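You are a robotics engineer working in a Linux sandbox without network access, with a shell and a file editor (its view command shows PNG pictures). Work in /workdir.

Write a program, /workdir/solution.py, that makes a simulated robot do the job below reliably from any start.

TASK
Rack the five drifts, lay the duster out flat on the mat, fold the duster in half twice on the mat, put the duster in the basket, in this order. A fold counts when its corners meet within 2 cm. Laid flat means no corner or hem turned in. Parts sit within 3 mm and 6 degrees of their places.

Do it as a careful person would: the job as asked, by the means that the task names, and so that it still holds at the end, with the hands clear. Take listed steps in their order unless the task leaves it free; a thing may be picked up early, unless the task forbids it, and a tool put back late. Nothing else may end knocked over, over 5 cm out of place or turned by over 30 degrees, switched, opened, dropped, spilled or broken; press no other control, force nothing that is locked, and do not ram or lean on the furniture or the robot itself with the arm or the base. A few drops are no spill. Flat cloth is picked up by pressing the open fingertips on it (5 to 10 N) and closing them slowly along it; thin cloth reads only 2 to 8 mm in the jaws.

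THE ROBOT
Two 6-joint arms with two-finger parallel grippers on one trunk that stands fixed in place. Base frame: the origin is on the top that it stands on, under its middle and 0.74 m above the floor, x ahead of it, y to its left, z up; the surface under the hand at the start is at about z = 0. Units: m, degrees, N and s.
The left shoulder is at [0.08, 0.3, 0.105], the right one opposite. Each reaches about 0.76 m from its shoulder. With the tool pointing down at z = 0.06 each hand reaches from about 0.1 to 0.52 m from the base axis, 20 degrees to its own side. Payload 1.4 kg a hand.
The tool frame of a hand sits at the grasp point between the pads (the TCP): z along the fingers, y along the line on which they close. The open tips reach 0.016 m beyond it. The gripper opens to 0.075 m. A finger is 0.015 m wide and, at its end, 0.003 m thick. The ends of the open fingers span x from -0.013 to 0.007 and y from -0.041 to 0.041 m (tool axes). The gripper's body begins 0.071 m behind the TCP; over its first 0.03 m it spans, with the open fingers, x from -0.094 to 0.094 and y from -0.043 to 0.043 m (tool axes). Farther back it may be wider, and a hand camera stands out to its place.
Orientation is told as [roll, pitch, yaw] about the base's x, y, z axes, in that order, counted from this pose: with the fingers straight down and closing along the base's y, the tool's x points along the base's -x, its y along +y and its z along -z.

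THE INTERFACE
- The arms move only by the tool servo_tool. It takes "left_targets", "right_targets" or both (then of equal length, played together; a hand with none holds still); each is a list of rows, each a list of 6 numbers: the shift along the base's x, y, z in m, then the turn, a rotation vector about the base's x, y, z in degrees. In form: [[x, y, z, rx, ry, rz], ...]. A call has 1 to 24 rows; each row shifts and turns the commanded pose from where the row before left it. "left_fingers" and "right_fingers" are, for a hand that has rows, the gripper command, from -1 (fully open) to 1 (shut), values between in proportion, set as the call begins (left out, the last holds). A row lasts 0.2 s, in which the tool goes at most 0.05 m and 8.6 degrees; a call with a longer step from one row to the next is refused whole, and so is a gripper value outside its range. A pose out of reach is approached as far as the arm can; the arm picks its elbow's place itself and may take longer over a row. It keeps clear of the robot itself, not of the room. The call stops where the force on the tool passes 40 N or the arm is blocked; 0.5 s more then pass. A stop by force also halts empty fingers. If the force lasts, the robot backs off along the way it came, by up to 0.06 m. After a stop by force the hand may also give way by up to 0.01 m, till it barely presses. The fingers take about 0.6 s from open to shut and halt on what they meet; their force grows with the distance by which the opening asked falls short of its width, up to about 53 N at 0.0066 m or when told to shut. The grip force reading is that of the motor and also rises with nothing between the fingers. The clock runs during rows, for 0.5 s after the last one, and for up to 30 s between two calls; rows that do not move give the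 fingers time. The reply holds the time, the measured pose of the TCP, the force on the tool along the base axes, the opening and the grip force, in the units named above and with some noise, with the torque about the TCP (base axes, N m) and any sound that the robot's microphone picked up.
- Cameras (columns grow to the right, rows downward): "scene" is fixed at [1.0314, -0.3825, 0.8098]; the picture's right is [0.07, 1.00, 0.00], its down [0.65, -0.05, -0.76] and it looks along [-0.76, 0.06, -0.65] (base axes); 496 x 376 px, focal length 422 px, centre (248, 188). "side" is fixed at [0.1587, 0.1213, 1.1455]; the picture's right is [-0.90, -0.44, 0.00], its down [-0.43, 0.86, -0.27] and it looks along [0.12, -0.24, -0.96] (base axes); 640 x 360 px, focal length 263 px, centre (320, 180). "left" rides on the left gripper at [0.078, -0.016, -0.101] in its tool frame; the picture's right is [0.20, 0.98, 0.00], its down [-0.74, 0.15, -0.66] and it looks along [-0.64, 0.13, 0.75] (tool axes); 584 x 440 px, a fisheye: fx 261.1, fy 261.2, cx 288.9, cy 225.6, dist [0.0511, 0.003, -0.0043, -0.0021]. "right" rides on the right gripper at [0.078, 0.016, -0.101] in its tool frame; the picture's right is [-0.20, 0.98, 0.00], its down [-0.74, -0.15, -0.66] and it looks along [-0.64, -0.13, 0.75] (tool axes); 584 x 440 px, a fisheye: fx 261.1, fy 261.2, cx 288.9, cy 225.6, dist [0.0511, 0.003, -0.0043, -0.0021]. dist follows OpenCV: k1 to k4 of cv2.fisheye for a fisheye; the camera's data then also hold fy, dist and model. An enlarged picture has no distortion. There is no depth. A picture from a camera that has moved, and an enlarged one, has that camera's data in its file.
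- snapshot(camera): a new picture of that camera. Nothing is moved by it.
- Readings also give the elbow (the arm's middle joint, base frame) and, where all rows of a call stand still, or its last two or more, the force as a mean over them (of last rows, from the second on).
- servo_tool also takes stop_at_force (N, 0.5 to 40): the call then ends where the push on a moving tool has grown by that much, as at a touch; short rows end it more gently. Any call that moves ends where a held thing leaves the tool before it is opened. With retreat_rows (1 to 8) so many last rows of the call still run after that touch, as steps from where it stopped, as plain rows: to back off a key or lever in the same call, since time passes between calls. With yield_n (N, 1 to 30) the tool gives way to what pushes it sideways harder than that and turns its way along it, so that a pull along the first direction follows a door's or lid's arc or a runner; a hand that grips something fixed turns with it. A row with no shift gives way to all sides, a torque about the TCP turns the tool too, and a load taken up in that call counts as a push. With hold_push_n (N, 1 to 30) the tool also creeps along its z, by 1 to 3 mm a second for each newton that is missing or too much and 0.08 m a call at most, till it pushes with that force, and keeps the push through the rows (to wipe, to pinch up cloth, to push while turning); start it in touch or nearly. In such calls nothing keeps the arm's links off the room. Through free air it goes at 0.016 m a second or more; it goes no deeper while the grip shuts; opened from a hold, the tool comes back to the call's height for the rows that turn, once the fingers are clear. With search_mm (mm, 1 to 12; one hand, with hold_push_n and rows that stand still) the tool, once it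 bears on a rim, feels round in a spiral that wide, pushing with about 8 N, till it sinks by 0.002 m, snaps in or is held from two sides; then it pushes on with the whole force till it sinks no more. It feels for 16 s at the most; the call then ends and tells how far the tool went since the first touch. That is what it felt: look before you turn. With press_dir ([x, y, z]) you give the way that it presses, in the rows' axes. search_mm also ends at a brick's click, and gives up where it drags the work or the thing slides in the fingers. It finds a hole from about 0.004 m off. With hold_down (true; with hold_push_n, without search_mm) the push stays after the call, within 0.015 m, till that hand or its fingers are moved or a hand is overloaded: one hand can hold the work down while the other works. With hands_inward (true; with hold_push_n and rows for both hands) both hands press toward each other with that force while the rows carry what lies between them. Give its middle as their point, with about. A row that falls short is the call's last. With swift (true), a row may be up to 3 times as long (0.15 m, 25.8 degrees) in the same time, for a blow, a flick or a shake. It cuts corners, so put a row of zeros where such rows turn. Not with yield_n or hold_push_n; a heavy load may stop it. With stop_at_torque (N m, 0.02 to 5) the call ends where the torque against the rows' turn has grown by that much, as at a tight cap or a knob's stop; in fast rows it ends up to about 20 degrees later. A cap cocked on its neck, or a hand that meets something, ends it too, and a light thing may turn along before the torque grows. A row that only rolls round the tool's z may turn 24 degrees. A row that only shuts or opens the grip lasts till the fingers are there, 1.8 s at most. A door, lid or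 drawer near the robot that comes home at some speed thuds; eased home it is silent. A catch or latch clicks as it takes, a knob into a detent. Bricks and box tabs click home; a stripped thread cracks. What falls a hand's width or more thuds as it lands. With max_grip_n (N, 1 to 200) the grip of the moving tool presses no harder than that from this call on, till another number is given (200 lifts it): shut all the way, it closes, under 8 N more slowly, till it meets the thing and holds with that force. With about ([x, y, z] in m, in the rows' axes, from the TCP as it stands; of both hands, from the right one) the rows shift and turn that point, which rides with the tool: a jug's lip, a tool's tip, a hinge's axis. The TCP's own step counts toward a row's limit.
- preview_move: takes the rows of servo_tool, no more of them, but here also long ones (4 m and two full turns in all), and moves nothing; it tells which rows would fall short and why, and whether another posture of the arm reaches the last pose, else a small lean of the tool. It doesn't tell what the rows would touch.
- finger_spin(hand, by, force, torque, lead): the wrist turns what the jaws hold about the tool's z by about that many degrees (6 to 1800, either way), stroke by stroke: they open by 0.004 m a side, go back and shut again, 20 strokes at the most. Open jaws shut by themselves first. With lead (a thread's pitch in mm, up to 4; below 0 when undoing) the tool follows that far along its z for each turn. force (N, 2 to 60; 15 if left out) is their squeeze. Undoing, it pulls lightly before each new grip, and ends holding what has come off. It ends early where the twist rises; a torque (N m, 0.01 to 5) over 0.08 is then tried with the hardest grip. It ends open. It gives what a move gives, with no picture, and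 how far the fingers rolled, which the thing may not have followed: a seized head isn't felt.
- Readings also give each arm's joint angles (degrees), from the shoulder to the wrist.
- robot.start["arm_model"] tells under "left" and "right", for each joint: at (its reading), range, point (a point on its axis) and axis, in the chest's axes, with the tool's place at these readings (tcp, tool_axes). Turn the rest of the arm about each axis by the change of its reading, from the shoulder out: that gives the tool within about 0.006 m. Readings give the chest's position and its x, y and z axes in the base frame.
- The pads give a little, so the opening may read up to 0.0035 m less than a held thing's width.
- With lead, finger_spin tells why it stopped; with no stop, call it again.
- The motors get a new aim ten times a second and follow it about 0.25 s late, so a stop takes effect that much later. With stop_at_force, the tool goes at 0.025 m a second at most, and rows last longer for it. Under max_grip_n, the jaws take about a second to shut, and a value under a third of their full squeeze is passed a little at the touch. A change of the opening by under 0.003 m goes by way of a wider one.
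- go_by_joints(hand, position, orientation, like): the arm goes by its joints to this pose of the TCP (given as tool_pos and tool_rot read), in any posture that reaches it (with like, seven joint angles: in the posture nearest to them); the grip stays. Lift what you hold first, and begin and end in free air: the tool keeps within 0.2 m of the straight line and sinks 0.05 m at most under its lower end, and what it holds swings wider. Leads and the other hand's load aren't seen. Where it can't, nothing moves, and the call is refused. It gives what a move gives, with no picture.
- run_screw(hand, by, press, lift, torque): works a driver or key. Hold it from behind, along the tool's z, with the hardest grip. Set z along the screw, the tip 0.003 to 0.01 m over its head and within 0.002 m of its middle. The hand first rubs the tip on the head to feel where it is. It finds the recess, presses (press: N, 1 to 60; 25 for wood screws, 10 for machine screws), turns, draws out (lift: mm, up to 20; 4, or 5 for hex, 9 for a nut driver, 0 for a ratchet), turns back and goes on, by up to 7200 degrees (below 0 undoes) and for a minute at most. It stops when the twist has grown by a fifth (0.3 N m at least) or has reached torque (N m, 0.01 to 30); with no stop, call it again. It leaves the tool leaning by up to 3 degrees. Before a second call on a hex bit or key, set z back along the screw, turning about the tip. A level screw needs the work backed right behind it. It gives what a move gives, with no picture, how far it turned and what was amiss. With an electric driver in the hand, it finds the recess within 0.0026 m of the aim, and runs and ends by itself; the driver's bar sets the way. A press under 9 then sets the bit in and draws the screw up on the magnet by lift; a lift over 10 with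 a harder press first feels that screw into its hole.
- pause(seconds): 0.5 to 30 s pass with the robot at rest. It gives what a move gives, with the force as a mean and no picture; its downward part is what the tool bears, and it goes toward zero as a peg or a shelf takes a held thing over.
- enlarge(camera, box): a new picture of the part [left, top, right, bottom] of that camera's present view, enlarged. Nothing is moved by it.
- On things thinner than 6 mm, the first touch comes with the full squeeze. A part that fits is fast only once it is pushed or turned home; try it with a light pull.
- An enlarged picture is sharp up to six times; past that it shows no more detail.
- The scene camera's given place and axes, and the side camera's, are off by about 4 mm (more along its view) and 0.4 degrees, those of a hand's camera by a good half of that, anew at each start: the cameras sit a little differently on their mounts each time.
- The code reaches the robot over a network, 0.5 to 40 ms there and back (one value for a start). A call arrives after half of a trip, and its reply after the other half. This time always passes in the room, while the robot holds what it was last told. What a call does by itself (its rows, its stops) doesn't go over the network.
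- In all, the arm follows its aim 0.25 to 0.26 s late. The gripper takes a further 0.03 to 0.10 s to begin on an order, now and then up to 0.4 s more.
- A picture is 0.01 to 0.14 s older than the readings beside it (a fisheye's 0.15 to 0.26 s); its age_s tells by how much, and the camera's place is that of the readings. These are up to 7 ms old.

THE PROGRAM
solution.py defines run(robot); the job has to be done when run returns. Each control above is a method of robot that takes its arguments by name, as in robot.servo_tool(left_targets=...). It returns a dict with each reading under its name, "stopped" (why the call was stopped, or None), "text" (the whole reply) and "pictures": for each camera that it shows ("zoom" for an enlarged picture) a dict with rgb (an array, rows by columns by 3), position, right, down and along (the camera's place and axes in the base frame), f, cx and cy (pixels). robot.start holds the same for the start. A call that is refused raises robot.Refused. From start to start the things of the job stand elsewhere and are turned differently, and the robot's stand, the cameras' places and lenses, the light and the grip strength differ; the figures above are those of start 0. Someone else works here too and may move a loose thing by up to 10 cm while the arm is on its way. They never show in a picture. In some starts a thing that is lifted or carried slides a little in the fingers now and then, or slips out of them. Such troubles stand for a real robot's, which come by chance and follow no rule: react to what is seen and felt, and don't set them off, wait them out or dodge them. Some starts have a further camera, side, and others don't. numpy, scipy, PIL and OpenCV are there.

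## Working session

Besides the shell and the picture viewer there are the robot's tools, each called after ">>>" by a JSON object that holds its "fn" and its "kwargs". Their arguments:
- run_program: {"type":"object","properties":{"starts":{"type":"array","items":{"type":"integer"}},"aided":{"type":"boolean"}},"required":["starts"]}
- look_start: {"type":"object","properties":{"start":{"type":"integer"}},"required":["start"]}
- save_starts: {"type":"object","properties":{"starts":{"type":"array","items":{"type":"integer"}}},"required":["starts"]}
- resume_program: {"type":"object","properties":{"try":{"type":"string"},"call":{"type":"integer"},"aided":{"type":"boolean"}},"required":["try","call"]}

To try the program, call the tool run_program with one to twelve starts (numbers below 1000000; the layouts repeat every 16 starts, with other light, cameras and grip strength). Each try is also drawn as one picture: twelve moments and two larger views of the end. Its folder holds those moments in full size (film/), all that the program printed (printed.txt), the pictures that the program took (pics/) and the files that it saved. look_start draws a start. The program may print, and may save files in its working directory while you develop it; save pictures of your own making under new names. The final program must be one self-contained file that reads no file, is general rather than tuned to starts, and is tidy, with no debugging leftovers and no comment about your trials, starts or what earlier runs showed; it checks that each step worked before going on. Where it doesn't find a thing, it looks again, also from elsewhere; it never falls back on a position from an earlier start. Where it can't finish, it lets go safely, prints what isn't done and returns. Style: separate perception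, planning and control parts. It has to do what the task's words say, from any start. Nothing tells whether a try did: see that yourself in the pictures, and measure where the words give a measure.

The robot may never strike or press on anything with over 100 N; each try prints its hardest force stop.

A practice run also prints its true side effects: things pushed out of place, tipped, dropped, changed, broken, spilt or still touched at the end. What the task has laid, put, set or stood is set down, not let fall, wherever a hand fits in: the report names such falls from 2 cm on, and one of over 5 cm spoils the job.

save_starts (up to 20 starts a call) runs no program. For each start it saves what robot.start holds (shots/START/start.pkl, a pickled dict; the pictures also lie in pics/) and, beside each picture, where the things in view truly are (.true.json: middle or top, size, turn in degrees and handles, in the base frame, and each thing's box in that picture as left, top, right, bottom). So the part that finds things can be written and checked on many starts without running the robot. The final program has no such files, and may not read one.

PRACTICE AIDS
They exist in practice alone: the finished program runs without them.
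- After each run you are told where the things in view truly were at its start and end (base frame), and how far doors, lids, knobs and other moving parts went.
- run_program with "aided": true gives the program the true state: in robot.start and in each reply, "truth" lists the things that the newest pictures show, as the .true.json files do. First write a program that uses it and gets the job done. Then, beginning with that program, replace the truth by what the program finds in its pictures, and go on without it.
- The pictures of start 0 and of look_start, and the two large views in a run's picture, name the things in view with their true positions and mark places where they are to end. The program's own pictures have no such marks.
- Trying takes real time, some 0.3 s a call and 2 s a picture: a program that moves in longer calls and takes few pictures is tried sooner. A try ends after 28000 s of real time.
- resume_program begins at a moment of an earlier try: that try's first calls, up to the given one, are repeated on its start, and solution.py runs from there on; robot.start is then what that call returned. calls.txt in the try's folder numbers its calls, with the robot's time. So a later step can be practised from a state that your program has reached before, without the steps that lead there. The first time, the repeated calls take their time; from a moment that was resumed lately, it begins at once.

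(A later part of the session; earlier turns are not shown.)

```bash
cd /workdir; ./rs 158
```

```text
== runs/158_start179
#40 The green drift: it is not where it was.
#194 The orange drift: it would not go into its tube.
tip tip tip tip diagonal edge hem back back hem back 
#516 flat 0123 B-A [304,-31,-4] D-C [-305,39,15] z [5,1,6,21] max 440
fold 
#537 half -6 0123 B-A [4,-8,0] D-C [1,5,-9] z [4,4,13,4] max 321
#556 half -3 0123 B-A [-3,-2,2] D-C [0,-1,-9] z [4,6,13,4] max 316
#577 half 0 0123 B-A [-12,4,0] D-C [1,-6,-8] z [4,4,12,4] max 318
#588 laid [-8. 13.] B [-11,7,0] C [2,18,0] D [8,-8,20] D-C [6,-26,20] max 33
#599 laid [-0. 10.] B [-12,8,0] C [8,13,0] D [14,-12,19] D-C [6,-25,19] max 38
#612 mat gap 23 B [-13,7,0] C [7,14,0] D [15,-12,19] D-C [8,-25,19] max 38
#629 mat gap 22 B [-13,6,0] C [12,12,0] D [17,-12,21] D-C [5,-24,21] max 40
#629 its corners do not meet.
tip tip 
#674 Not done: folding the duster and putting it in the basket (time).
== runs/158_start180
tip tip diagonal edge back 
#269 flat 2103 B-A [317,9,-3] D-C [-318,-2,0] z [7,4,4,4] max 449
fold STOP 
#291 it does not lie folded in half.
hem 
#320 too little of it lies on the table.
tip tip tip tip tip tip diagonal edge back 
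#539 flat 0123 B-A [305,1,0] D-C [-315,-5,-1] z [14,14,9,8] max 441
fold 
#605 half -5 0123 B-A [-3,-12,12] D-C [2,2,-11] z [4,16,15,4] max 318
#624 half 0 0123 B-A [-10,-4,11] D-C [1,-6,-9] z [4,15,13,4] max 316
#634 laid [ 2. -5.] B [-14,-1,10] C [-1,8,6] D [18,-20,7] D-C [19,-28,1] max 37
#647 mat gap 37 B [-8,3,5] C [0,9,3] D [21,-17,6] D-C [22,-26,3] max 36
#662 mat gap 24 B [-7,3,4] C [3,10,5] D [18,-9,9] D-C [15,-20,4] max 29
#679 mat gap 24 B [-6,6,2] C [2,14,3] D [14,-2,11] D-C [12,-16,8] max 24
#696 mat gap 19 B [-7,6,3] C [0,19,0] D [9,8,12] D-C [8,-11,12] max 19
#712 scooped 0.0038 B [2,5,2] C [7,17,0] D [11,1,12] D-C [4,-16,12] max 20
#724 basket gap 17 B [-11,8,4] C [-9,22,2] D [-2,5,11] D-C [6,-16,9] max 23
#728 Done: the drifts are racked and the folded duster lies in the basket.
== runs/158_start181
tip tip diagonal edge STOP hem back 
#321 flat 0123 B-A [316,10,-1] D-C [-318,-7,0] z [4,3,5,5] max 451
fold 
#352 half -3 0123 B-A [1,-2,1] D-C [1,0,-5] z [4,5,9,4] max 317
#374 half 2 0123 B-A [-13,10,-2] D-C [-1,-12,-5] z [6,4,9,4] max 326
#385 laid [-3.  2.] B [-13,11,1] C [-4,13,0] D [13,-6,0] D-C [17,-19,0] max 31
#399 mat gap 27 B [-14,10,1] C [-4,12,0] D [15,-5,0] D-C [20,-16,0] max 33
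#416 mat gap 23 B [-13,11,0] C [-5,18,-1] D [12,2,-1] D-C [17,-15,0] max 27
#432 mat gap 23 B [-14,11,1] C [-7,22,0] D [8,8,0] D-C [14,-14,0] max 23
#432 its corners do not meet.
tip tip diagonal STOP 
#497 the move was cut short.
tip diagonal edge hem back back 
#647 Not done: folding the duster and putting it in the basket (time).
== runs/158_start182
#68 The green drift: it is not where it was.
#148 The orange drift: it would not go into its tube.
tip tip diagonal edge hem back 
#363 flat 0123 B-A [315,-1,-3] D-C [-316,6,2] z [7,4,1,3] max 447
fold 
#390 half -3 0123 B-A [1,0,3] D-C [-1,-2,-1] z [4,7,5,4] max 317
#411 half -3 0123 B-A [-3,4,3] D-C [-2,-5,-1] z [4,7,5,4] max 321
#432 half 4 0123 B-A [-17,12,0] D-C [-6,-18,0] z [4,4,5,5] max 329
#443 laid [-11.  10.] B [-16,13,0] C [-3,12,0] D [8,-2,2] D-C [11,-14,2] max 28
#454 laid [11.  2.] B [-17,13,0] C [-1,8,3] D [13,-7,1] D-C [14,-15,-2] max 36
#467 mat gap 24 B [-18,11,1] C [-2,8,2] D [15,-6,2] D-C [16,-14,0] max 37
#484 mat gap 15 B [-17,13,0] C [-3,11,1] D [8,6,1] D-C [11,-5,0] max 26
#499 the fingers did not take its four layers.
#517 mat gap 13 B [-12,12,0] C [3,9,1] D [12,2,1] D-C [8,-8,0] max 26
#533 scooped 0.0047 B [-14,10,2] C [2,6,2] D [9,-4,2] D-C [8,-11,0] max 27
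#552 basket gap 21 B [-19,4,1] C [1,4,1] D [14,-14,4] D-C [13,-18,3] max 38
#570 basket gap 19 B [-18,8,0] C [1,7,6] D [10,-9,8] D-C [9,-16,2] max 34
#588 basket gap 18 B [-18,7,0] C [1,6,4] D [9,-8,7] D-C [9,-14,3] max 32
#592 Done: the drifts are racked and the folded duster lies in the basket.
== runs/158_start183
tip diagonal edge 
#227 too little of it lies on the table.
tip tip diagonal edge hem back 
#386 flat 2103 B-A [316,13,-3] D-C [-314,-9,3] z [7,4,1,4] max 445
fold 
#422 half 1 2103 B-A [3,-1,2] D-C [0,1,-2] z [9,11,8,6] max 317
#433 laid [3. 3.] B [3,-1,2] C [-22,-5,-1] D [0,-2,3] D-C [22,3,4] max 26
#447 mat gap 2 B [3,1,1] C [-27,-14,3] D [17,-3,9] D-C [44,10,6] max 45
#462 scooped 0.0042 B [3,-1,1] C [-27,-14,2] D [17,-5,7] D-C [44,9,5] max 45
#475 basket gap 2 B [-2,3,2] C [-25,-4,2] D [33,-6,1] D-C [57,-3,-1] max 57
#479 Done: the drifts are racked and the folded duster lies in the basket.
== runs/158_start184
STOP 
#14 The blue drift: it did not get to the rack.
tip tip tip diagonal edge hem back 
#332 flat 2103 B-A [312,13,-5] D-C [-316,-12,-4] z [9,4,8,4] max 445
fold 
#362 half 0 2103 B-A [2,-8,1] D-C [-1,2,-2] z [4,5,12,10] max 319
#373 laid [1. 1.] B [2,-6,1] C [-2,8,2] D [7,-12,1] D-C [9,-20,-1] max 22
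#389 mat gap 22 B [3,-6,1] C [-2,8,1] D [9,-11,1] D-C [11,-19,0] max 22
#405 mat gap 24 B [-1,4,0] C [-5,18,0] D [4,1,1] D-C [9,-17,1] max 19
#422 mat gap 12 B [-2,5,0] C [-5,18,0] D [0,8,3] D-C [5,-10,3] max 19
#439 scooped 0.0048 B [-2,5,0] C [0,18,0] D [5,5,5] D-C [5,-13,5] max 18
#451 basket gap 20 B [-4,3,1] C [-5,17,0] D [4,1,2] D-C [9,-17,2] max 19
#466 basket gap 20 B [-2,4,0] C [-3,18,0] D [5,0,2] D-C [8,-18,2] max 20
#483 basket gap 21 B [-2,3,0] C [-4,18,0] D [4,0,2] D-C [8,-18,2] max 20
#499 basket gap 19 B [-2,4,0] C [-2,14,0] D [4,0,5] D-C [6,-14,5] max 16
#499 it does not lie in the basket.
tip tip tip diagonal tip diagonal 
#639 Not done: folding the duster and putting it in the basket (time).
== runs/158_start185
STOP 
#102 The green drift: it did not get to the rack.
tip tip tip diagonal edge hem back 
#355 flat 2301 B-A [311,-15,-3] D-C [-317,18,0] z [4,1,4,4] max 447
fold 
#376 half -9 2301 B-A [35,-15,0] D-C [3,16,0] z [4,4,4,4] max 332
#394 half 0 2301 B-A [33,-7,0] D-C [1,5,-1] z [4,4,5,4] max 320
#405 laid [  5. -13.] B [33,-7,0] C [31,2,2] D [44,-29,0] D-C [13,-31,-2] max 53
#415 laid [ 1. -3.] B [33,-7,0] C [27,10,0] D [40,-19,0] D-C [13,-29,0] max 44
#428 mat gap 36 B [34,-1,0] C [26,14,0] D [45,-13,0] D-C [19,-27,0] max 47
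#445 mat gap 23 B [34,-3,0] C [25,16,0] D [38,-2,0] D-C [13,-18,0] max 38
#462 mat gap 20 B [34,-4,0] C [23,22,0] D [34,5,0] D-C [11,-17,0] max 35
#479 mat gap 20 B [34,-4,0] C [23,24,0] D [34,8,0] D-C [10,-16,0] max 35
#479 its corners do not meet.
tip diagonal edge back back tip 
#621 Not done: folding the duster and putting it in the basket (time).
== runs/158_start186
tip tip diagonal STOP 
#184 the move was cut short.
tip diagonal edge hem back hem back back 
#394 flat 0123 B-A [308,-27,12] D-C [-315,17,0] z [4,16,4,4] max 448
fold 
#416 half -4 0123 B-A [-7,-15,9] D-C [2,1,0] z [10,19,6,6] max 318
#435 half -1 0123 B-A [-22,-5,11] D-C [1,-10,-2] z [8,19,11,9] max 317
#455 half 0 0123 B-A [-29,-4,10] D-C [1,-11,-2] z [9,19,11,9] max 317
#465 laid [-11.   4.] B [-27,5,5] C [-5,8,11] D [3,-23,-6] D-C [7,-31,-17] max 42
#479 mat gap 43 B [-21,5,1] C [1,12,5] D [4,-23,-2] D-C [4,-35,-7] max 37
#495 mat gap 34 B [-21,7,1] C [2,19,0] D [7,-2,0] D-C [5,-22,0] max 30
#512 mat gap 32 B [-22,7,-1] C [2,22,-2] D [5,3,-2] D-C [2,-19,0] max 28
#529 mat gap 36 B [-22,9,-3] C [2,24,-3] D [5,6,-3] D-C [2,-18,0] max 28
#529 its corners do not meet.
tip diagonal tip diagonal 
#621 Not done: folding the duster and putting it in the basket (time).
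== runs/158_start187
#57 The blue drift: it would not go into its tube.
tip tip diagonal edge hem back 
#389 flat 0123 B-A [317,6,-7] D-C [-318,-4,5] z [8,1,1,6] max 448
fold 
#419 half -6 0123 B-A [1,-5,2] D-C [1,5,-1] z [4,6,5,4] max 322
#436 half -2 0123 B-A [-6,2,1] D-C [-1,-1,-2] z [4,5,6,4] max 317
#457 half -2 0123 B-A [-10,4,0] D-C [-1,-3,-2] z [4,4,6,4] max 319
#478 half 1 0123 B-A [-18,10,-2] D-C [1,-10,-2] z [6,4,6,4] max 326
#488 laid [ 1. 12.] B [-18,10,0] C [-1,20,2] D [15,-12,2] D-C [16,-32,0] max 40
#502 mat gap 35 B [-17,11,0] C [0,20,2] D [14,-12,2] D-C [14,-32,0] max 39
#518 mat gap 22 B [-17,12,0] C [2,21,2] D [10,1,4] D-C [8,-20,2] max 29
#533 mat gap 21 B [-18,13,0] C [3,22,1] D [11,3,4] D-C [8,-19,3] max 31
#549 mat gap 19 B [-17,13,0] C [4,21,1] D [12,4,6] D-C [7,-17,5] max 30
#549 its corners do not meet.
tip tip diagonal edge hem 
#672 Not done: folding the duster and putting it in the basket (time).
== runs/158_start188
#115 The green drift: it is not where it was.
tip tip diagonal edge 
#242 too little of it lies on the table.
tip diagonal edge 
#315 too little of it lies on the table.
tip tip diagonal edge hem back hem back 
#528 flat 0123 B-A [316,-8,-4] D-C [-314,13,0] z [8,4,1,1] max 446
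fold 
#558 half -9 0123 B-A [-10,-11,2] D-C [0,11,0] z [4,6,4,4] max 320
#576 half -5 0123 B-A [-9,-3,4] D-C [-2,11,0] z [4,8,4,4] max 316
#594 half -5 0123 B-A [-16,4,3] D-C [-3,6,0] z [4,7,4,4] max 314
#613 half -6 0123 B-A [-26,10,2] D-C [-3,-2,0] z [4,6,4,4] max 314
#625 laid [ 12. -25.] B [-27,14,3] C [-13,16,17] D [12,-35,0] D-C [25,-51,-17] max 62
#635 laid [-0. 11.] B [-29,14,2] C [-29,43,3] D [0,-4,2] D-C [29,-47,-1] max 55
#648 mat gap inf B [-28,13,2] C [-30,41,5] D [1,-5,2] D-C [31,-46,-3] max 56
#648 its corners do not meet.
#648 Not done: folding the duster and putting it in the basket (time).
== runs/158_start190
tip diagonal edge hem back 
#272 flat 0123 B-A [316,6,-4] D-C [-316,-5,0] z [8,4,1,1] max 447
fold 
#295 half -2 0123 B-A [1,-2,2] D-C [0,2,-2] z [4,6,12,10] max 318
#314 half -2 0123 B-A [-4,3,2] D-C [-2,-2,0] z [4,6,10,10] max 318
#333 half 0 0123 B-A [-10,7,3] D-C [-4,-7,2] z [4,7,10,12] max 322
#343 laid [-5.  1.] B [-11,8,1] C [0,-3,4] D [7,-15,0] D-C [7,-12,-4] max 29
#356 mat gap 32 B [-11,7,2] C [0,-3,3] D [10,-14,0] D-C [10,-11,-3] max 31
#373 mat gap 13 B [-11,4,3] C [-2,-3,2] D [3,-7,0] D-C [5,-4,-2] max 18
#389 scooped 0.0037 B [-5,6,1] C [3,-3,3] D [-4,-35,5] D-C [-8,-32,2] max 41
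#406 basket gap 26 B [-19,9,0] C [-14,3,2] D [-12,-39,5] D-C [2,-43,3] max 49
#424 basket gap 24 B [-19,14,-2] C [-16,8,-1] D [-10,-31,2] D-C [6,-39,3] max 46
#444 basket gap 22 B [-17,14,-3] C [-15,9,-2] D [-16,-30,3] D-C [0,-39,5] max 45
#462 basket gap 23 B [-18,14,-1] C [-16,9,0] D [-16,-33,4] D-C [0,-42,4] max 48
#462 its corners do not meet.
tip tip tip diagonal edge hem back 
#643 Not done: folding the duster and putting it in the basket (time).
== runs/158_start191
tip tip diagonal edge hem back back hem back 
#358 flat 2103 B-A [316,0,-1] D-C [-315,5,-2] z [4,3,3,1] max 447
fold 
#385 half 1 2103 B-A [1,-2,4] D-C [1,0,-4] z [4,8,11,7] max 317
#395 laid [  7. -11.] B [1,-1,2] C [-4,5,1] D [15,-19,2] D-C [19,-24,1] max 30
#405 laid [ 2. -6.] B [-1,-1,2] C [-4,0,3] D [8,-15,4] D-C [12,-16,1] max 20
#418 mat gap 23 B [1,-1,2] C [-3,0,3] D [11,-15,2] D-C [14,-15,-1] max 21
#435 mat gap 4 B [1,-2,2] C [-3,2,2] D [6,-4,2] D-C [9,-6,0] max 11
#451 scooped 0.0038 B [6,-1,0] C [4,1,1] D [16,-16,2] D-C [12,-17,1] max 23
#465 basket gap 18 B [0,2,1] C [1,2,3] D [10,-12,6] D-C [9,-14,3] max 18
#481 basket gap 16 B [-2,4,1] C [1,3,2] D [7,-8,9] D-C [6,-11,7] max 17
#485 Done: the drifts are racked and the folded duster lies in the basket.
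```

```bash
cd /workdir && wc -l src/*.py && cat src/82_duster.py src/90_run.py
```

```text
   240 src/10_geometry.py
   154 src/20_views.py
   241 src/30_mat.py
   206 src/40_drifts.py
   277 src/45_duster.py
   136 src/60_paths.py
   110 src/62_drift_plans.py
   345 src/64_cloth_plans.py
   195 src/70_control.py
   163 src/80_racking.py
   348 src/82_duster.py
    24 src/90_run.py
  2439 total


# ======================================================================================
# The job: the duster
# ======================================================================================

PINCH_PUSH = {"hold_push_n": 8, "press_dir": [0, 0, -1]}
PAT_PUSH = {"hold_push_n": 6, "press_dir": [0, 0, -1]}
STROKE_STOOP = {RIGHT: 1.0, LEFT: 2.4}
SCOOP_WINDUP, NUDGE_WINDUP = 0.013, {RIGHT: 0.01, LEFT: 0.015}
FOUR_LAYERS = 0.0025, 0.0055
CLOSE_GAP, WIDEST_GAP = 0.014, 0.019
CARRY = 0.14
TUCK_HEIGHT = 0.017
MOST_ATTEMPTS, MOST_MOVES = 10, 60


class Dusting:
    """Lays the duster flat on the mat, folds it twice and puts it in the basket."""

    def __init__(self, rig, mat, rack):
        self.rig, self.mat, self.rack = rig, mat, rack
        mat.neighbours = racked_heads(rack)
        self.random = np.random.default_rng(0)
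        self.views, self.basket = [], None
        self.holding, self.history = set(), ["start"]

    def run(self):
        for _ in range(MOST_ATTEMPTS):
            try:
                self.stow(self.take_up(self.fold_again(self.fold(self.flatten()))))
                return
            except Mishap as mishap:
                self.recover_from(mishap)
        raise GiveUp("the duster would not stay folded")

    def recover_from(self, mishap):
        print(f"The duster: {mishap}.")
        self.free_hands()

    # ---------------------------------------------------------------- looking

    def glance(self, level=CLOTH_LEVEL, reach=0.25):
        """The duster's outline as the cameras show it from where they are, or None."""
        middle = at_height(self.mat.frame.centre + [0.04, reach - 0.25], 0.0)
        self.views = [self.rig.look_closer(camera, middle, reach) for camera in self.rig.fixed]
        self.views += [self.rig.look(hand) for hand in HANDS if self.rig.pose(hand).at(TIP)[2] > 0.06]
        return find_duster(self.views, self.mat, self.rack, level)

    def outline(self, level=CLOTH_LEVEL):
        return need(self.glance(level), "it was lost from sight")

    def survey(self, level=CLOTH_LEVEL):
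        """Finds the basket and the duster's outline, with both hands out of the way."""
        rig = self.rig
        for left, right, reach in ((lookout(LEFT, self.mat), lookout(RIGHT, self.mat), 0.25),
                                   (overlooking(LEFT, 20), overlooking(RIGHT, 35), 0.42),
                                   (lookout(LEFT, self.mat), overlooking(RIGHT, -30), 0.42)):
            rig.withdraw({LEFT: left, RIGHT: right})
            outline = self.glance(level, reach)
            self.basket = find_basket(self.views + list(map(rig.look, rig.fixed)), self.mat)
            if self.basket and outline and outline.tips and (reach > 0.25 or self.mat.beyond(outline.middle) < 0):
                return outline
        raise GiveUp("the duster was not found" if self.basket else "the basket was not found")

    def open_ends(self):
        """The halved duster's outline and its open corners, right and left."""
        self.rig.withdraw({LEFT: lookout(LEFT, self.mat)})
        outline = self.outline()
        return outline, need(open_corners(outline), "it does not lie folded in half")

    def inspect(self, hand, frame):
        """The pack that lies about at this frame, as the hand's camera shows it from above."""
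        rig, aside = self.rig, overlooking(LEFT, 45) if hand == RIGHT else lookout(RIGHT, self.mat)
        rig.withdraw({hand: inspecting(hand, frame.centre, aside), OTHER[hand]: aside})
        self.views = [rig.look_closer(camera, at_height(frame.centre, 0.0), 0.14) for camera in (*rig.fixed, hand)]
        return need(find_pack(find_duster(self.views[-1:], self.mat, self.rack, FOLDED_LEVEL), frame.yaw), "it does not lie folded")

    def check_unmoved(self, outline):
        view = self.rig.look_closer(next(iter(self.rig.fixed)), at_height(outline.middle, 0.0), 0.28)
        need(not has_moved(self.views[0], view, self.mat), "it is not where it was")

    # ---------------------------------------------------------------- handling

    def holds(self, hand):
        return 0.0004 < self.rig.opening(hand) < 0.02

    def hover_over(self, poses, opening):
        need(self.rig.travel({hand: within_reach(hand, pose.moved(0.045 * UP)) for hand, pose in poses.items()}, opening), "the way was blocked")
        for hand in poses:
            self.rig.look(hand)

    def touch_down(self, poses, opening=None):
        self.rig.line(shifted(poses, 0.015 * UP), opening=opening)
        self.rig.settle(shifted(poses, 0.013 * UP), within=0.003, tries=2)
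        need(self.rig.line(shifted(poses, -0.004 * UP), speed=CREEP, free=False), "the hand did not get down to it")

    def shut_on_cloth(self, hands):
        """Presses the open fingertips down and shuts them along the cloth."""
        self.rig.hold(hands, rows=5, **PINCH_PUSH)
        self.rig.hold(hands, rows=6, opening=0.0, **PINCH_PUSH)
        self.holding.update(hands)
        self.lift(hands, 0.025, opening=0.0)

    def lift(self, hands, height, opening=None):
        goals = {hand: self.rig.pose(hand).moved(height * UP) for hand in hands}
        self.rig.line(goals, opening=opening)
        self.rig.settle(goals, within=0.012, tries=2)

    def centre_on_line(self, poses):
        """Sets the open fingertips down anew until a line of the check runs midway between them."""
        rig = self.rig
        for _ in range(4):
            offsets = {hand: line_offset(rig.look_closer(hand, rig.pose(hand).at(TIP), 0.05), rig.pose(hand), rig.opening(hand))
                       for hand in poses}
            poses = {hand: pose.moved(offsets[hand] * pose.axes[:, 1]) for hand, pose in poses.items() if abs(offsets[hand]) > 0.002}
            if not poses:
                return
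            self.touch_down(poses)

    def pinch(self, grips, outline, on_line=False):
        """Takes hold of the cloth; a hand that misses tries once more, a little farther in."""
        self.hover_over({hand: grip.pose for hand, grip in grips.items()}, JAW_SPAN)
        self.check_unmoved(outline)
        for deeper in (0.0, 0.007):
            poses = {hand: grip.pose.moved(at_height(deeper * grip.tip.inward, 0.0)) for hand, grip in grips.items()}
            self.touch_down(poses, {hand: grips[hand].opening + deeper for hand in poses})
            if on_line:
                self.centre_on_line(poses)
            self.shut_on_cloth(poses)
            grips = {hand: grip for hand, grip in grips.items() if not self.holds(hand)}
            if not grips:
                return
        raise Mishap("the fingers missed it")

    def carry(self, *stretches):
        for stations in stretches:
            need(self.rig.line(*stations, speed=CARRY, opening=0.0), "the move was cut short")
            need(all(map(self.holds, self.holding)), "it slipped out of the fingers")

    def release(self, hands, opening=0.05):
        """Opens the fingers just above the cloth and draws them back."""
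        rig = self.rig
        poses = {hand: rig.pose(hand) for hand in hands}
        rig.hold(poses, rows=2, opening={hand: min(opening, 0.016 / (abs(pose.axes[2, 1]) + 1e-3)) for hand, pose in poses.items()})
        back = {hand: pose.moved(0.01 * UP - 0.025 * pose.axes[:, 2]) for hand, pose in poses.items()}
        rig.line(back, shifted(back, 0.03 * UP), speed=2 * CREEP)
        self.holding -= set(poses)

    def free_hands(self):
        """Lowers whatever the hands still hold onto the mat and opens them."""
        rig = self.rig
        self.holding = set(filter(self.holds, self.holding))
        tips = {hand: rig.pose(hand).at(TIP) for hand in self.holding}
        if not tips:
            return
        middle = np.mean(list(tips.values()), axis=0)
        if middle[2] > 0.07 or middle[0] > self.mat.table_rim - 0.05:
            for hand in set(HANDS) - self.holding:
                rig.travel({hand: lookout(hand, self.mat)}, opening=JAW_SPAN)
            above = shifted({hand: rig.pose(hand) for hand in tips}, max(0.12 - middle[2], 0.0) * UP)
            rig.line(above, shifted(above, at_height(flat_place(self.mat) + [-0.01, 0.05] - middle[:2], 0.15 * (middle[2] < 0.12))))
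        for z, speed in ((0.05, SLOW), (0.025, CREEP)):
            rig.line({hand: set_lower(hand, rig.pose(hand), z) for hand in tips}, speed=speed)
        self.release(tips)

    def touch(self, spots):
        poses = pressing({hand: at_height(spot, CLOTH_LEVEL) for hand, spot in spots.items()}, self.rig.poses())
        self.hover_over(poses, 0.01)
        self.touch_down(poses)

    def pat(self, hand, spot):
        """Flattens what a pinch has raised."""
        self.touch({hand: spot})
        self.rig.hold([hand], rows=6, **PAT_PUSH)
        self.lift([hand], 0.05)

    def bear_down(self, paths):
        """Leads the hands along their paths, a little below the height at which their fingertips have come to rest."""
        levels = {hand: self.rig.pose(hand).at(TIP)[2] for hand in paths}
        paths = {hand: [stooping(hand, pose.moved((levels[hand] - pose.at(TIP)[2]) * UP), STROKE_STOOP[hand]) for pose in path]
                 for hand, path in paths.items()}
        need(self.rig.move(paths, 2 * CREEP, free=False, onward=True), "the stroke was cut short")
        return {hand: path[-1] for hand, path in paths.items()}

    def stroke(self, starts, ends):
        """Presses shut fingertips on the cloth and draws it along the mat, each hand from its start to its end.

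        The soft wrists lag behind; they catch up as the fingers are slowly taken off.
        """
        rig = self.rig
        self.touch(starts)
        goals = pressing({hand: rig.pose(hand).at(TIP) + at_height(ends[hand] - starts[hand], 0.0) for hand in starts}, rig.poses())
        paths = steered({hand: [rig.pose(hand)] * 2 + straight(hand, rig.pose(hand), goal, count=9) for hand, goal in goals.items()}, rig.poses())
        for first, last in ((0, 1), (1, 4), (4, 7), (7, 10)):
            told = self.bear_down({hand: path[first:last + 1] for hand, path in paths.items()})
        rig.move({hand: [pose, stooping(hand, pose.moved(0.005 * UP), -2 * STROKE_STOOP[hand])] for hand, pose in told.items()},
                 CREEP / 5, free=False, onward=True)
        self.lift(starts, 0.05)

    def ease(self, hand, spot, shift):
        """Presses shut fingertips on the top layer and draws it a short way, step by step until the soft wrist has followed."""
        rig = self.rig
        self.touch({hand: spot})
        rig.hold([hand], rows=5, **PAT_PUSH)
        goal = rig.pose(hand).at(TIP)[:2] + shift
        for _ in range(8):
            left = goal - rig.pose(hand).at(TIP)[:2]
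            if left @ unit(shift) < 0.003:
                break
            rig.hold([hand], rows=2, shift=min(length(left), 0.012) * unit(left), **PAT_PUSH)
        self.lift([hand], 0.05)

    def nudge(self, hand, pack):
        """Draws the pack's top layer over lower ones that stick out: one finger stays put and pins them, the other closes in."""
        rig, (pose, shift) = self.rig, nudging(hand, pack)
        self.hover_over({hand: pose}, JAW_SPAN)
        self.check_unmoved(pack.outline)
        self.touch_down({hand: pose}, NUDGE_OPENING)
        rig.hold([hand], rows=5, **PAT_PUSH)
        rig.hold([hand], rows=2, shift=NUDGE_WINDUP[hand] * unit(shift), **PAT_PUSH)
        for share in (0.5, 1.0):
            rig.hold([hand], rows=2, opening=NUDGE_OPENING - share * length(shift), shift=0.22 * shift, **PAT_PUSH)
        self.lift([hand], 0.05)

    def scoop(self, pack):
        """Takes all the layers at the first crease: one finger stays put and pins them, the other turns them up against it."""
        rig, pose = self.rig, scooping(pack)
        inward = -unit(pose.axes[:2, 1])
        self.hover_over({RIGHT: pose}, JAW_SPAN)
        self.check_unmoved(pack.outline)
        self.touch_down({RIGHT: pose}, SCOOP_OPENING)
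        pin = pose.at(TIP)[:2] @ inward + SCOOP_OPENING / 2
        rig.hold([RIGHT], rows=5, **PINCH_PUSH)
        rig.hold([RIGHT], rows=2, shift=SCOOP_WINDUP * inward, **PINCH_PUSH)
        for opening in np.linspace(SCOOP_OPENING, 0.029, 5)[1:]:
            lag = pin - opening / 2 - rig.pose(RIGHT).at(TIP)[:2] @ inward
            rig.hold([RIGHT], opening=opening, shift=np.clip(lag, 0.003, 0.012) * inward, **PINCH_PUSH)
        self.shut_on_cloth([RIGHT])
        need(FOUR_LAYERS[0] < rig.opening(RIGHT) < FOUR_LAYERS[1], "the fingers did not take its four layers")

    # ---------------------------------------------------------------- the steps

    def let_hang(self):
        """Lets the held hem fall open over the table's rim, provided that enough lies on the table to bear it."""
        self.release([RIGHT])
        self.rig.travel({RIGHT: lookout(RIGHT, self.mat)}, opening=JAW_SPAN)
        outline = self.glance()
        need(outline and outline.area * np.mean(outline.cells[:, 0] < self.mat.table_rim - 0.12) > 0.11, "too little of it lies on the table")
        self.release([LEFT])

    def flatten(self):
        """Moves the duster until it lies flat on the mat. Returns its outline."""
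        history, passed_over = self.history, np.full(2, np.inf)
        for _ in range(MOST_MOVES):
            outline = self.survey()
            try:
                move = turning_over(outline, history, self.mat)
                if not move and needs_drawing_back(outline, history, self.mat):
                    history.append("back")
                    self.stroke(*drawing_back(outline, self.mat))
                    continue
                if (is_spread(outline) and lies_right_way(outline) and self.mat.beyond(outline.rim).max() <= MOST_OVERHANG
                        and (is_smooth(outline) or since(history, "edge", "fold").count("hem") > 1)):
                    return outline
                tip = tip_to_unfold(outline, history, self.mat) or tip_to_draw(outline, history, passed_over, self.mat, self.basket, self.random)
                move = move or next_laying(outline, history, self.mat) or drawing_out(tip, self.mat)
                history.append(move.kind)
                passed_over = move.grips[min(move.grips)].spot
                self.pinch(move.grips, outline)
                self.carry(*move.stretches)
                passed_over = self.rig.pose(min(move.grips)).at(TIP)[:2]
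                if passed_over[0] > self.mat.table_rim:
                    self.let_hang()
                else:
                    self.release(move.grips)
            except Mishap as mishap:
                self.recover_from(mishap)
        raise GiveUp("the duster would not lie flat")

    def fold(self, flat):
        """Folds the flat duster in half; the right hand keeps its hold on the crease. Returns the left open corner."""
        move = need(first_fold(flat, self.mat), "its middle was not found")
        self.history.append(move.kind)
        self.pinch(move.grips, flat, on_line=True)
        self.carry(*move.stretches)
        self.release([LEFT])
        outline, ends = self.open_ends()
        need(all(length(shift) < 0.012 for _, shift in ends), "the first fold is not true")
        need(outline.height_at(45) < TUCK_HEIGHT, "a corner is tucked in")
        upper, shift = ends[1]
        corner = Frame(upper.point + shift / 2, bearing(-upper.inward) - 45)
        for _ in range(3):
            spot, way = easing(corner, shift)
            if length(way) < 0.004:
                break
            self.ease(LEFT, spot, way)
            _, (_, (_, shift)) = self.open_ends()
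        return corner

    def fold_again(self, corner):
        """Turns the right half over onto the left one, and lays it down anew until their corners meet. Returns where the pack lies."""
        self.history.append("second fold")
        correction = np.zeros(2)
        for rise in (TURNING_OVER, TURNING_BACK, TURNING_BACK):
            for stations in second_fold(rise, corner, correction):
                self.carry(stations)
                self.rig.look(RIGHT)
                self.rig.settle(stations[-1], within=0.004, tries=1)
            miss = overshoot(self.outline(FOLDED_LEVEL), corner)
            if length(miss) < 0.012:
                break
            correction -= np.clip(0.55 * miss, -0.012, 0.012)
        self.release([RIGHT], 0.02)
        self.pat(RIGHT, corner.to_base([-0.02, -0.018]))
        return Frame(corner.to_base([-CHECK, -CHECK]), corner.yaw)

    def square_up(self, hand, frame):
        """Evens out the layers of the pack that lies about at this frame, and makes sure that it is true. Returns it."""
        pack = self.inspect(hand, frame)
        for most in (CLOSE_GAP, WIDEST_GAP - 0.002, WIDEST_GAP):
            if most < pack.gap < 0.045 and pack.outline.margins(pack.top).max() > 0.007:
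                self.nudge(hand, pack)
                pack = self.inspect(hand, pack.frame)
        need(pack.gap < WIDEST_GAP, "its corners do not meet")
        return pack

    def take_up(self, frame):
        """Takes hold of the pack that lies about at this frame, once it is true. Returns it as it lay."""
        for _ in range(3):
            pack = self.square_up(RIGHT, frame)
            try:
                self.scoop(pack)
                return pack
            except Mishap as mishap:
                self.recover_from(mishap)
                frame = Frame(self.survey(FOLDED_LEVEL).middle, frame.yaw)
        raise Mishap("it could not be picked up folded")

    def stow(self, pack):
        """Tows the pack into the basket and makes sure that it is still true."""
        rig, grip = self.rig, self.rig.pose(RIGHT)
        basket = need(find_basket(list(map(rig.look, (*rig.fixed, LEFT))), self.mat), "the basket was lost from sight")
        self.carry(stowing(grip, pack.top.corner.point, basket))
        turned = bearing(rig.pose(RIGHT).axes[:, 1]) - bearing(grip.axes[:, 1])
        self.release([RIGHT], 0.025)
        pack = self.square_up(LEFT, Frame(basket.frame.centre, pack.frame.yaw + turned))
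        need(basket.beyond(pack.outline.rim).max() < 0.005, "it does not lie in the basket")


# ======================================================================================
# The job as a whole
# ======================================================================================


def run(robot):
    rig, steps, undone = Rig(robot), [], ["racking the drifts", "folding the duster and putting it in the basket"]
    try:
        rack = search_for(rig, Rack, FOOT[RIGHT] + [0.18, -0.3], 0.24, (-88, -40, -65))
        steps.append(Racking(rig, rack))
        steps[-1].run()
        undone.pop(0)
        steps.append(Dusting(rig, search_for(rig, Mat, FOOT[RIGHT] + [0.16, 0.05], 0.35, (-47, 0, 30)), rack))
        steps[-1].run()
        undone[0] = "keeping the drifts in the rack"
        steps.reverse()
        steps[-1].run()
        print("Done: the drifts are racked and the folded duster lies in the basket.")
    except (GiveUp, Mishap, robot.Refused) as trouble:
        print(f"Not done: {' and '.join(undone)} ({trouble}).")
        for step in steps[-1:]:
            step.free_hands()
```

```bash
cd /workdir && cat src/45_duster.py
```

```text
# ======================================================================================
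# Perception: the duster
# ======================================================================================

DUSTER_SIDE = 0.31
CHECK = DUSTER_SIDE / 4
CLOTH_LEVEL, FOLDED_LEVEL = MAT_TOP + 0.002, MAT_TOP + 0.005
OUTLINE_EXCESS = 0.002
TIP_RADIUS = 0.035


def is_duster(rgb):
    return (yellowness(rgb) > 0.27) & (greenness(rgb) < 0.02)


def duster_mask(views, places, z, witnesses=1):
    """Where at level z enough views show the duster, and none shows the mat or the table."""
    seen = bare = 0
    for view in views:
        rgb, shown = view.look_up(at_height(places, z))
        seen, bare = seen + (shown & is_duster(rgb)), bare + (shown & ~is_duster(rgb) & (rgb[..., 0] < 150))
    return (seen >= witnesses) & (bare == 0)


def red_lines(views, chart, level):
    """How strongly each cell of the chart shows a line of the duster's check; sharp and steep views count most."""
    points, total, weights = at_height(chart.places(), level + 0.002), 0.0, 1e-6
    for view in views:
        rgb, shown = view.look_up(points)
        cloth = 1.0 * ndimage.binary_erosion(shown & is_duster(rgb), iterations=2)
        fine, broad = (ndimage.gaussian_filter(cloth * greenness(rgb), blur) / (ndimage.gaussian_filter(cloth, blur) + 1e-6)
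                       for blur in np.array([0.001, 0.005]) / chart.cell)
        pixels = np.abs(np.linalg.det(np.stack(np.gradient(view.project(points), chart.cell, axis=(0, 1)), axis=-1)))
        slant = length(points[..., :2] - view.position[:2]) / view.position[2]
        weight = cloth * pixels / (1 + pixels * (0.002 * slant) ** 2)
        total, weights = total + weight * (broad - fine), weights + weight
    return total / weights


class Tip(NamedTuple):
    """A point where the outline sticks out. Cloth covers a quarter of a disc round a right-angled one."""
    point: np.ndarray
    inward: np.ndarray
    cover: float = 0.5
    rim_index: int = 0

    def deeper(self, depth):
        return self._replace(point=self.point + depth * self.inward)


class Crossing(NamedTuple):
    """Where two lines of the check cross, and the ways in which they run."""
    point: np.ndarray
    ways: np.ndarray

    @property
    def corner(self):
        """The corner that lies one square of the check farther on."""
        return Tip(self.point + CHECK * self.ways.sum(axis=0), -unit(self.ways.sum(axis=0)), 0.25)


class Outline:
    """The duster as seen from above."""

    def __init__(self, chart, mask, views, level):
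        self.chart, self.mask, self.views, self.level = chart, mask, views, level
        self.cells = chart.places()[mask]
        self.middle = self.cells.mean(axis=0)
        self.area = len(self.cells) * (chart.cell / DUSTER_SIDE) ** 2
        pixels = max(cv2.findContours(mask.astype(np.uint8), cv2.RETR_EXTERNAL, cv2.CHAIN_APPROX_NONE)[0], key=len)[:, 0]
        self.rim = chart.place(pixels)
        disc = length(Chart.around(np.zeros(2), TIP_RADIUS, chart.cell).places()) < TIP_RADIUS
        cover = read_at(mean_over(mask, disc), pixels) + np.linspace(0, 1e-5, len(pixels))
        sharpest = (cover == ndimage.minimum_filter1d(cover, int(0.07 / chart.cell), mode="wrap")) & (cover < 0.46)
        self.tips = [Tip(self.rim[i], self.inward_at(self.rim[i]), cover[i], i) for i in np.flatnonzero(sharpest)]

    def inward_at(self, point):
        return unit(self.cells[length(self.cells - point) < 1.3 * TIP_RADIUS].mean(axis=0) - point)

    def rim_between(self, first, second):
        """The shorter stretch of the rim from one tip to another."""
        steps = int(wrap(second.rim_index - first.rim_index, len(self.rim)))
        return self.rim.take(first.rim_index + np.sign(steps) * np.arange(abs(steps) + 1), axis=0, mode="wrap")

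    def bend_between(self, first, second):
        """How far the rim strays from the straight line between two tips."""
        return np.abs((self.rim_between(first, second) - first.point) @ across(unit(second.point - first.point))).max()

    def outermost(self, outward):
        """The point of the rim that lies farthest towards this bearing, or one for each of many."""
        return self.rim[np.argmax(self.rim @ heading(outward).T, axis=0)]

    def height_at(self, outward):
        """How high the corner that points to this bearing stands: where the sight lines to it meet. Zero unless two views show it."""
        places, sights = at_height(Chart.around(self.outermost(outward), 0.04, 0.0005).places(), self.level), []
        for view in self.views:
            rgb, shown = view.look_up(places)
            cloth = places[ndimage.binary_opening(shown & is_duster(rgb), iterations=2)]
            if shown.mean() > 0.9 and len(cloth):
                reach = cloth[:, :2] @ heading(outward)
                ray = unit(cloth[reach > reach.max() - 0.0015].mean(axis=0) - view.position)
                sights.append((np.eye(3) - np.outer(ray, ray)) @ np.column_stack([np.eye(3), view.position]))
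        return np.linalg.solve(*np.hsplit(sum(sights), [3]))[2, 0] if len(sights) > 1 else 0.0

    def sides(self):
        """The width and the length of the smallest rectangle round the outline."""
        return np.sort(cv2.minAreaRect((1000 * self.rim).astype(np.float32))[1]) / 1000

    def tip_towards(self, outward):
        index = np.argmax(self.rim @ heading(outward))
        return min(self.tips, key=lambda tip: abs(wrap(tip.rim_index - index, len(self.rim))))

    def nearest_inside(self, point, depth):
        """The place nearest to a point among those that lie this deep within the outline."""
        depths = ndimage.distance_transform_edt(self.mask)[self.mask] * self.chart.cell
        return self.cells[np.argmin(length(self.cells - point) + 10 * np.maximum(depth - depths, 0.0))]

    def yaw(self):
        """How far the check is turned."""
        lines = red_lines(self.views, Chart.around(self.middle, 0.13, 0.001), self.level)
        slope = ndimage.gaussian_filter(lines, 1.5, order=(1, 0)) + 1j * ndimage.gaussian_filter(lines, 1.5, order=(0, 1))
        return np.angle(np.sum(slope ** 4 / (np.abs(slope) ** 2 + 1e-12)), deg=True) / 4

    def crossing_near(self, place, yaw):
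        """The crossing of the check that lies nearest to a place, with its lines running on about along and across `yaw`; or None."""
        chart, window = Chart.around(place, 0.12, 0.001), Chart.around(np.zeros(2), 0.04, 0.001).places()
        lines = np.minimum(red_lines(self.views, chart, self.level), 0.05)
        ways = heading(yaw + np.array([[0.0], [90.0]]) + np.arange(-24, 25))
        scores = np.array([[mean_over(lines, np.exp(-(window @ across(way) / 0.001) ** 2) * (length(window) < 0.04))
                            for way in fan[::2]] for fan in ways])
        near = np.abs(Frame(place, yaw).to_local(chart.places())).max(axis=-1) < CHECK / 2
        strength = near * np.sqrt(scores.max(axis=1).clip(0.0).prod(axis=0))
        if strength.max() < 0.01:
            return None
        point = chart.places()[np.unravel_index(strength.argmax(), strength.shape)]
        rays = sum(read_at(lines, chart.pixel(point + step * ways)) for step in np.arange(0.01, 0.068, 0.002))
        return Crossing(point, ways[[0, 1], ndimage.gaussian_filter1d(rays, 1.5).argmax(axis=1)])

    def corner_crossing(self, corner, outward):
        """The upper layer's last crossing before a corner of the outline that points to this bearing; or None."""
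        return self.crossing_near(corner - 1.7 * CHECK * heading(outward), outward - 45)

    def extent(self, start, way):
        """How far the outline goes on from a place within it."""
        cells = Frame(start, bearing(way)).to_local(self.cells)
        return np.sum((cells[:, 0] > 0) * np.maximum(1 - np.abs(cells[:, 1]) / 0.015, 0.0)) * self.chart.cell ** 2 / 0.015

    def margins(self, crossing):
        """How far lower layers stick out at the two hems that meet in the corner beyond this crossing."""
        return np.array([self.extent(crossing.point + CHECK / 2 * other, way) - CHECK - OUTLINE_EXCESS
                         for way, other in (crossing.ways, crossing.ways[::-1])]).clip(0.0)


def cloth_chart(mat):
    return Chart(mat.frame.centre - [0.27, 0.36], mat.frame.centre + [0.27, 0.62], 0.0015)


def find_duster(views, mat, rack, level=CLOTH_LEVEL):
    """The duster's outline in these views, or None."""
    chart = cloth_chart(mat)
    places = chart.places()
    mask = duster_mask(views, places, level)
    for z in (0.012, 0.02):
        mask |= duster_mask(views, places, z, witnesses=3)
    mask &= (rack.beyond(places) > 0.012) & (places[..., 0] < mat.table_rim)
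    mask = ndimage.binary_opening(ndimage.binary_fill_holes(ndimage.binary_closing(mask, iterations=2)))
    labels, count = ndimage.label(mask)
    sizes = np.bincount(labels[mask], minlength=1)
    return Outline(chart, labels == sizes.argmax(), views, level) if sizes.max() * chart.cell ** 2 > 0.004 else None


def has_moved(before, after, mat):
    """Whether the duster has left one place for another between two views of a fixed camera."""
    places = at_height(cloth_chart(mat).places()[::2, ::2], CLOTH_LEVEL)
    (then, shown_then), (now, shown_now) = before.look_up(places), after.look_up(places)
    change = (shown_then & shown_now) * (1 * is_duster(now) - is_duster(then))
    return all(ndimage.binary_erosion(change == sign).sum() > 25 for sign in (-1, 1))


def line_offset(view, pose, opening):
    """How far along the tool's y a line of the check lies from the middle between the open fingertips, which stand on the cloth."""
    offsets = np.linspace(-0.016, 0.016, 65)

    def colours(x, y, z):
        strip = box_points(x + np.linspace(-0.002, 0.002, 5), y + offsets, (z,))
        return view.look_up(pose.position + strip.reshape(5, -1, 3) @ pose.axes.T)[0].mean(axis=0)

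    edges = sum(side * ndimage.gaussian_filter1d(colours(0.004, -side * opening / 2, 0.009)[:, 0], 2, order=1) for side in (-1, 1))
    redness = ndimage.gaussian_filter1d(greenness(colours(*TIP)), 3, order=2, mode="nearest")
    return offsets[redness.argmax()] - offsets[edges.argmax()]


def is_spread(outline):
    """Whether the outline is the full square, with no corner or hem missing."""
    corners = outline.outermost(outline.yaw() + np.arange(45, 360, 90))
    return (outline.area > 1.015 and length(corners - np.roll(corners, 1, axis=0)).min() > 0.3
            and length(corners[:2] - corners[2:]).min() > 0.43)


def is_smooth(outline):
    """Whether no corner of a spread duster curls up."""
    bearings = outline.yaw() + np.arange(45, 360, 90)
    corners = outline.outermost(bearings)
    return length(corners - np.roll(corners, 1, axis=0)).min() > 0.304 and max(map(outline.height_at, bearings)) < 0.0125


def lies_right_way(outline):
    """Whether the two red hems of an open duster meet at its near left or its far right corner.

    Those two corners are the stiff ones of the weave: they do not curl up where the folds hide them.
    """
    chart, red = Chart.around(outline.middle, 0.22, 0.001), []
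    lines = ndimage.maximum_filter(red_lines(outline.views, chart, outline.level), 9)
    for outward in heading(outline.yaw() + np.array([90, 180, 270])):
        out, along = Frame(outline.middle, bearing(outward)).to_local(outline.rim).T
        hem = outline.rim[(out > 0) & (np.abs(along) < 0.35 * np.ptp(along))]
        red.append(np.median(read_at(lines, chart.pixel(hem - 0.003 * outward))))
    left, near, right = red
    return (2 * near - left - right) * (left - right) > -2e-4


def open_corners(outline):
    """For both ends of a halved duster: the upper corner, and how far beyond it the lower one is seen to lie; or None."""
    yaw = outline.yaw()
    right, left = (outline.crossing_near(outline.middle + CHECK * heading(yaw + 2 * side), yaw + side - 45) for side in (-45, 45))
    if not (right and left and 0.42 < outline.area < 0.62):
        return None
    (right_side, right_hem), (left_hem, left_side) = outline.margins(right), outline.margins(left)
    aside = (left_side - right_side) * heading(yaw + 90)
    return [(right.corner, right_hem * heading(yaw) + aside), (left.corner, left_hem * heading(yaw) + aside)]


def overshoot(outline, corner):
    """How far the upper half of a duster folded twice reaches past this open corner of the lower half.

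    The check tells it for the top layer, which lies a little to one side of the hidden one; failing that, the outline's middle does.
    """
    crossing = outline.crossing_near(corner.to_base([-CHECK, -CHECK]), corner.yaw)
    return corner.to_local(crossing.corner.point) - [0.011, -0.01] if crossing else 2 * (corner.to_local(outline.middle) + CHECK)


class Pack(NamedTuple):
    """The duster folded twice: its outline and the crossing on its top layer.

    The crossing's ways lead from the first and from the second crease to the hems.
    """
    outline: Outline
    top: Crossing

    @property
    def frame(self):
        return Frame(self.top.point, bearing(self.top.ways.sum(axis=0)) - 45)

    @property
    def corners(self):
        """The layers' corners that show as steps in the outline, in the pack's axes from where the check puts the top one.

        The top one is added unless it is among them.
        """
        rim = Frame(self.top.corner.point, self.frame.yaw).to_local(ndimage.gaussian_filter1d(self.outline.rim, 0.8, axis=0, mode="wrap"))
        reach = rim @ heading(np.array([32, 58])).T
        steps = rim[(reach == ndimage.maximum_filter1d(reach, 7, axis=0, mode="wrap")).any(axis=1) & (length(rim) < 0.05)]
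        return steps if np.any((steps.max(axis=1) < 0.004) & (length(steps) < 0.02)) else np.vstack([steps, np.zeros(2)])

    @property
    def gap(self):
        """How far its corners lie apart; infinite unless it is about a square of half the duster's side."""
        corners, (width, height) = self.corners, self.outline.sides() - DUSTER_SIDE / 2
        return length(corners[:, None] - corners).max() if width > -0.008 and height < 0.032 else np.inf


def find_pack(outline, yaw):
    """The pack within this outline, whose first crease faces away from about this bearing; or None."""
    top = outline and outline.crossing_near(outline.middle, yaw)
    return top and Pack(outline, top)
```

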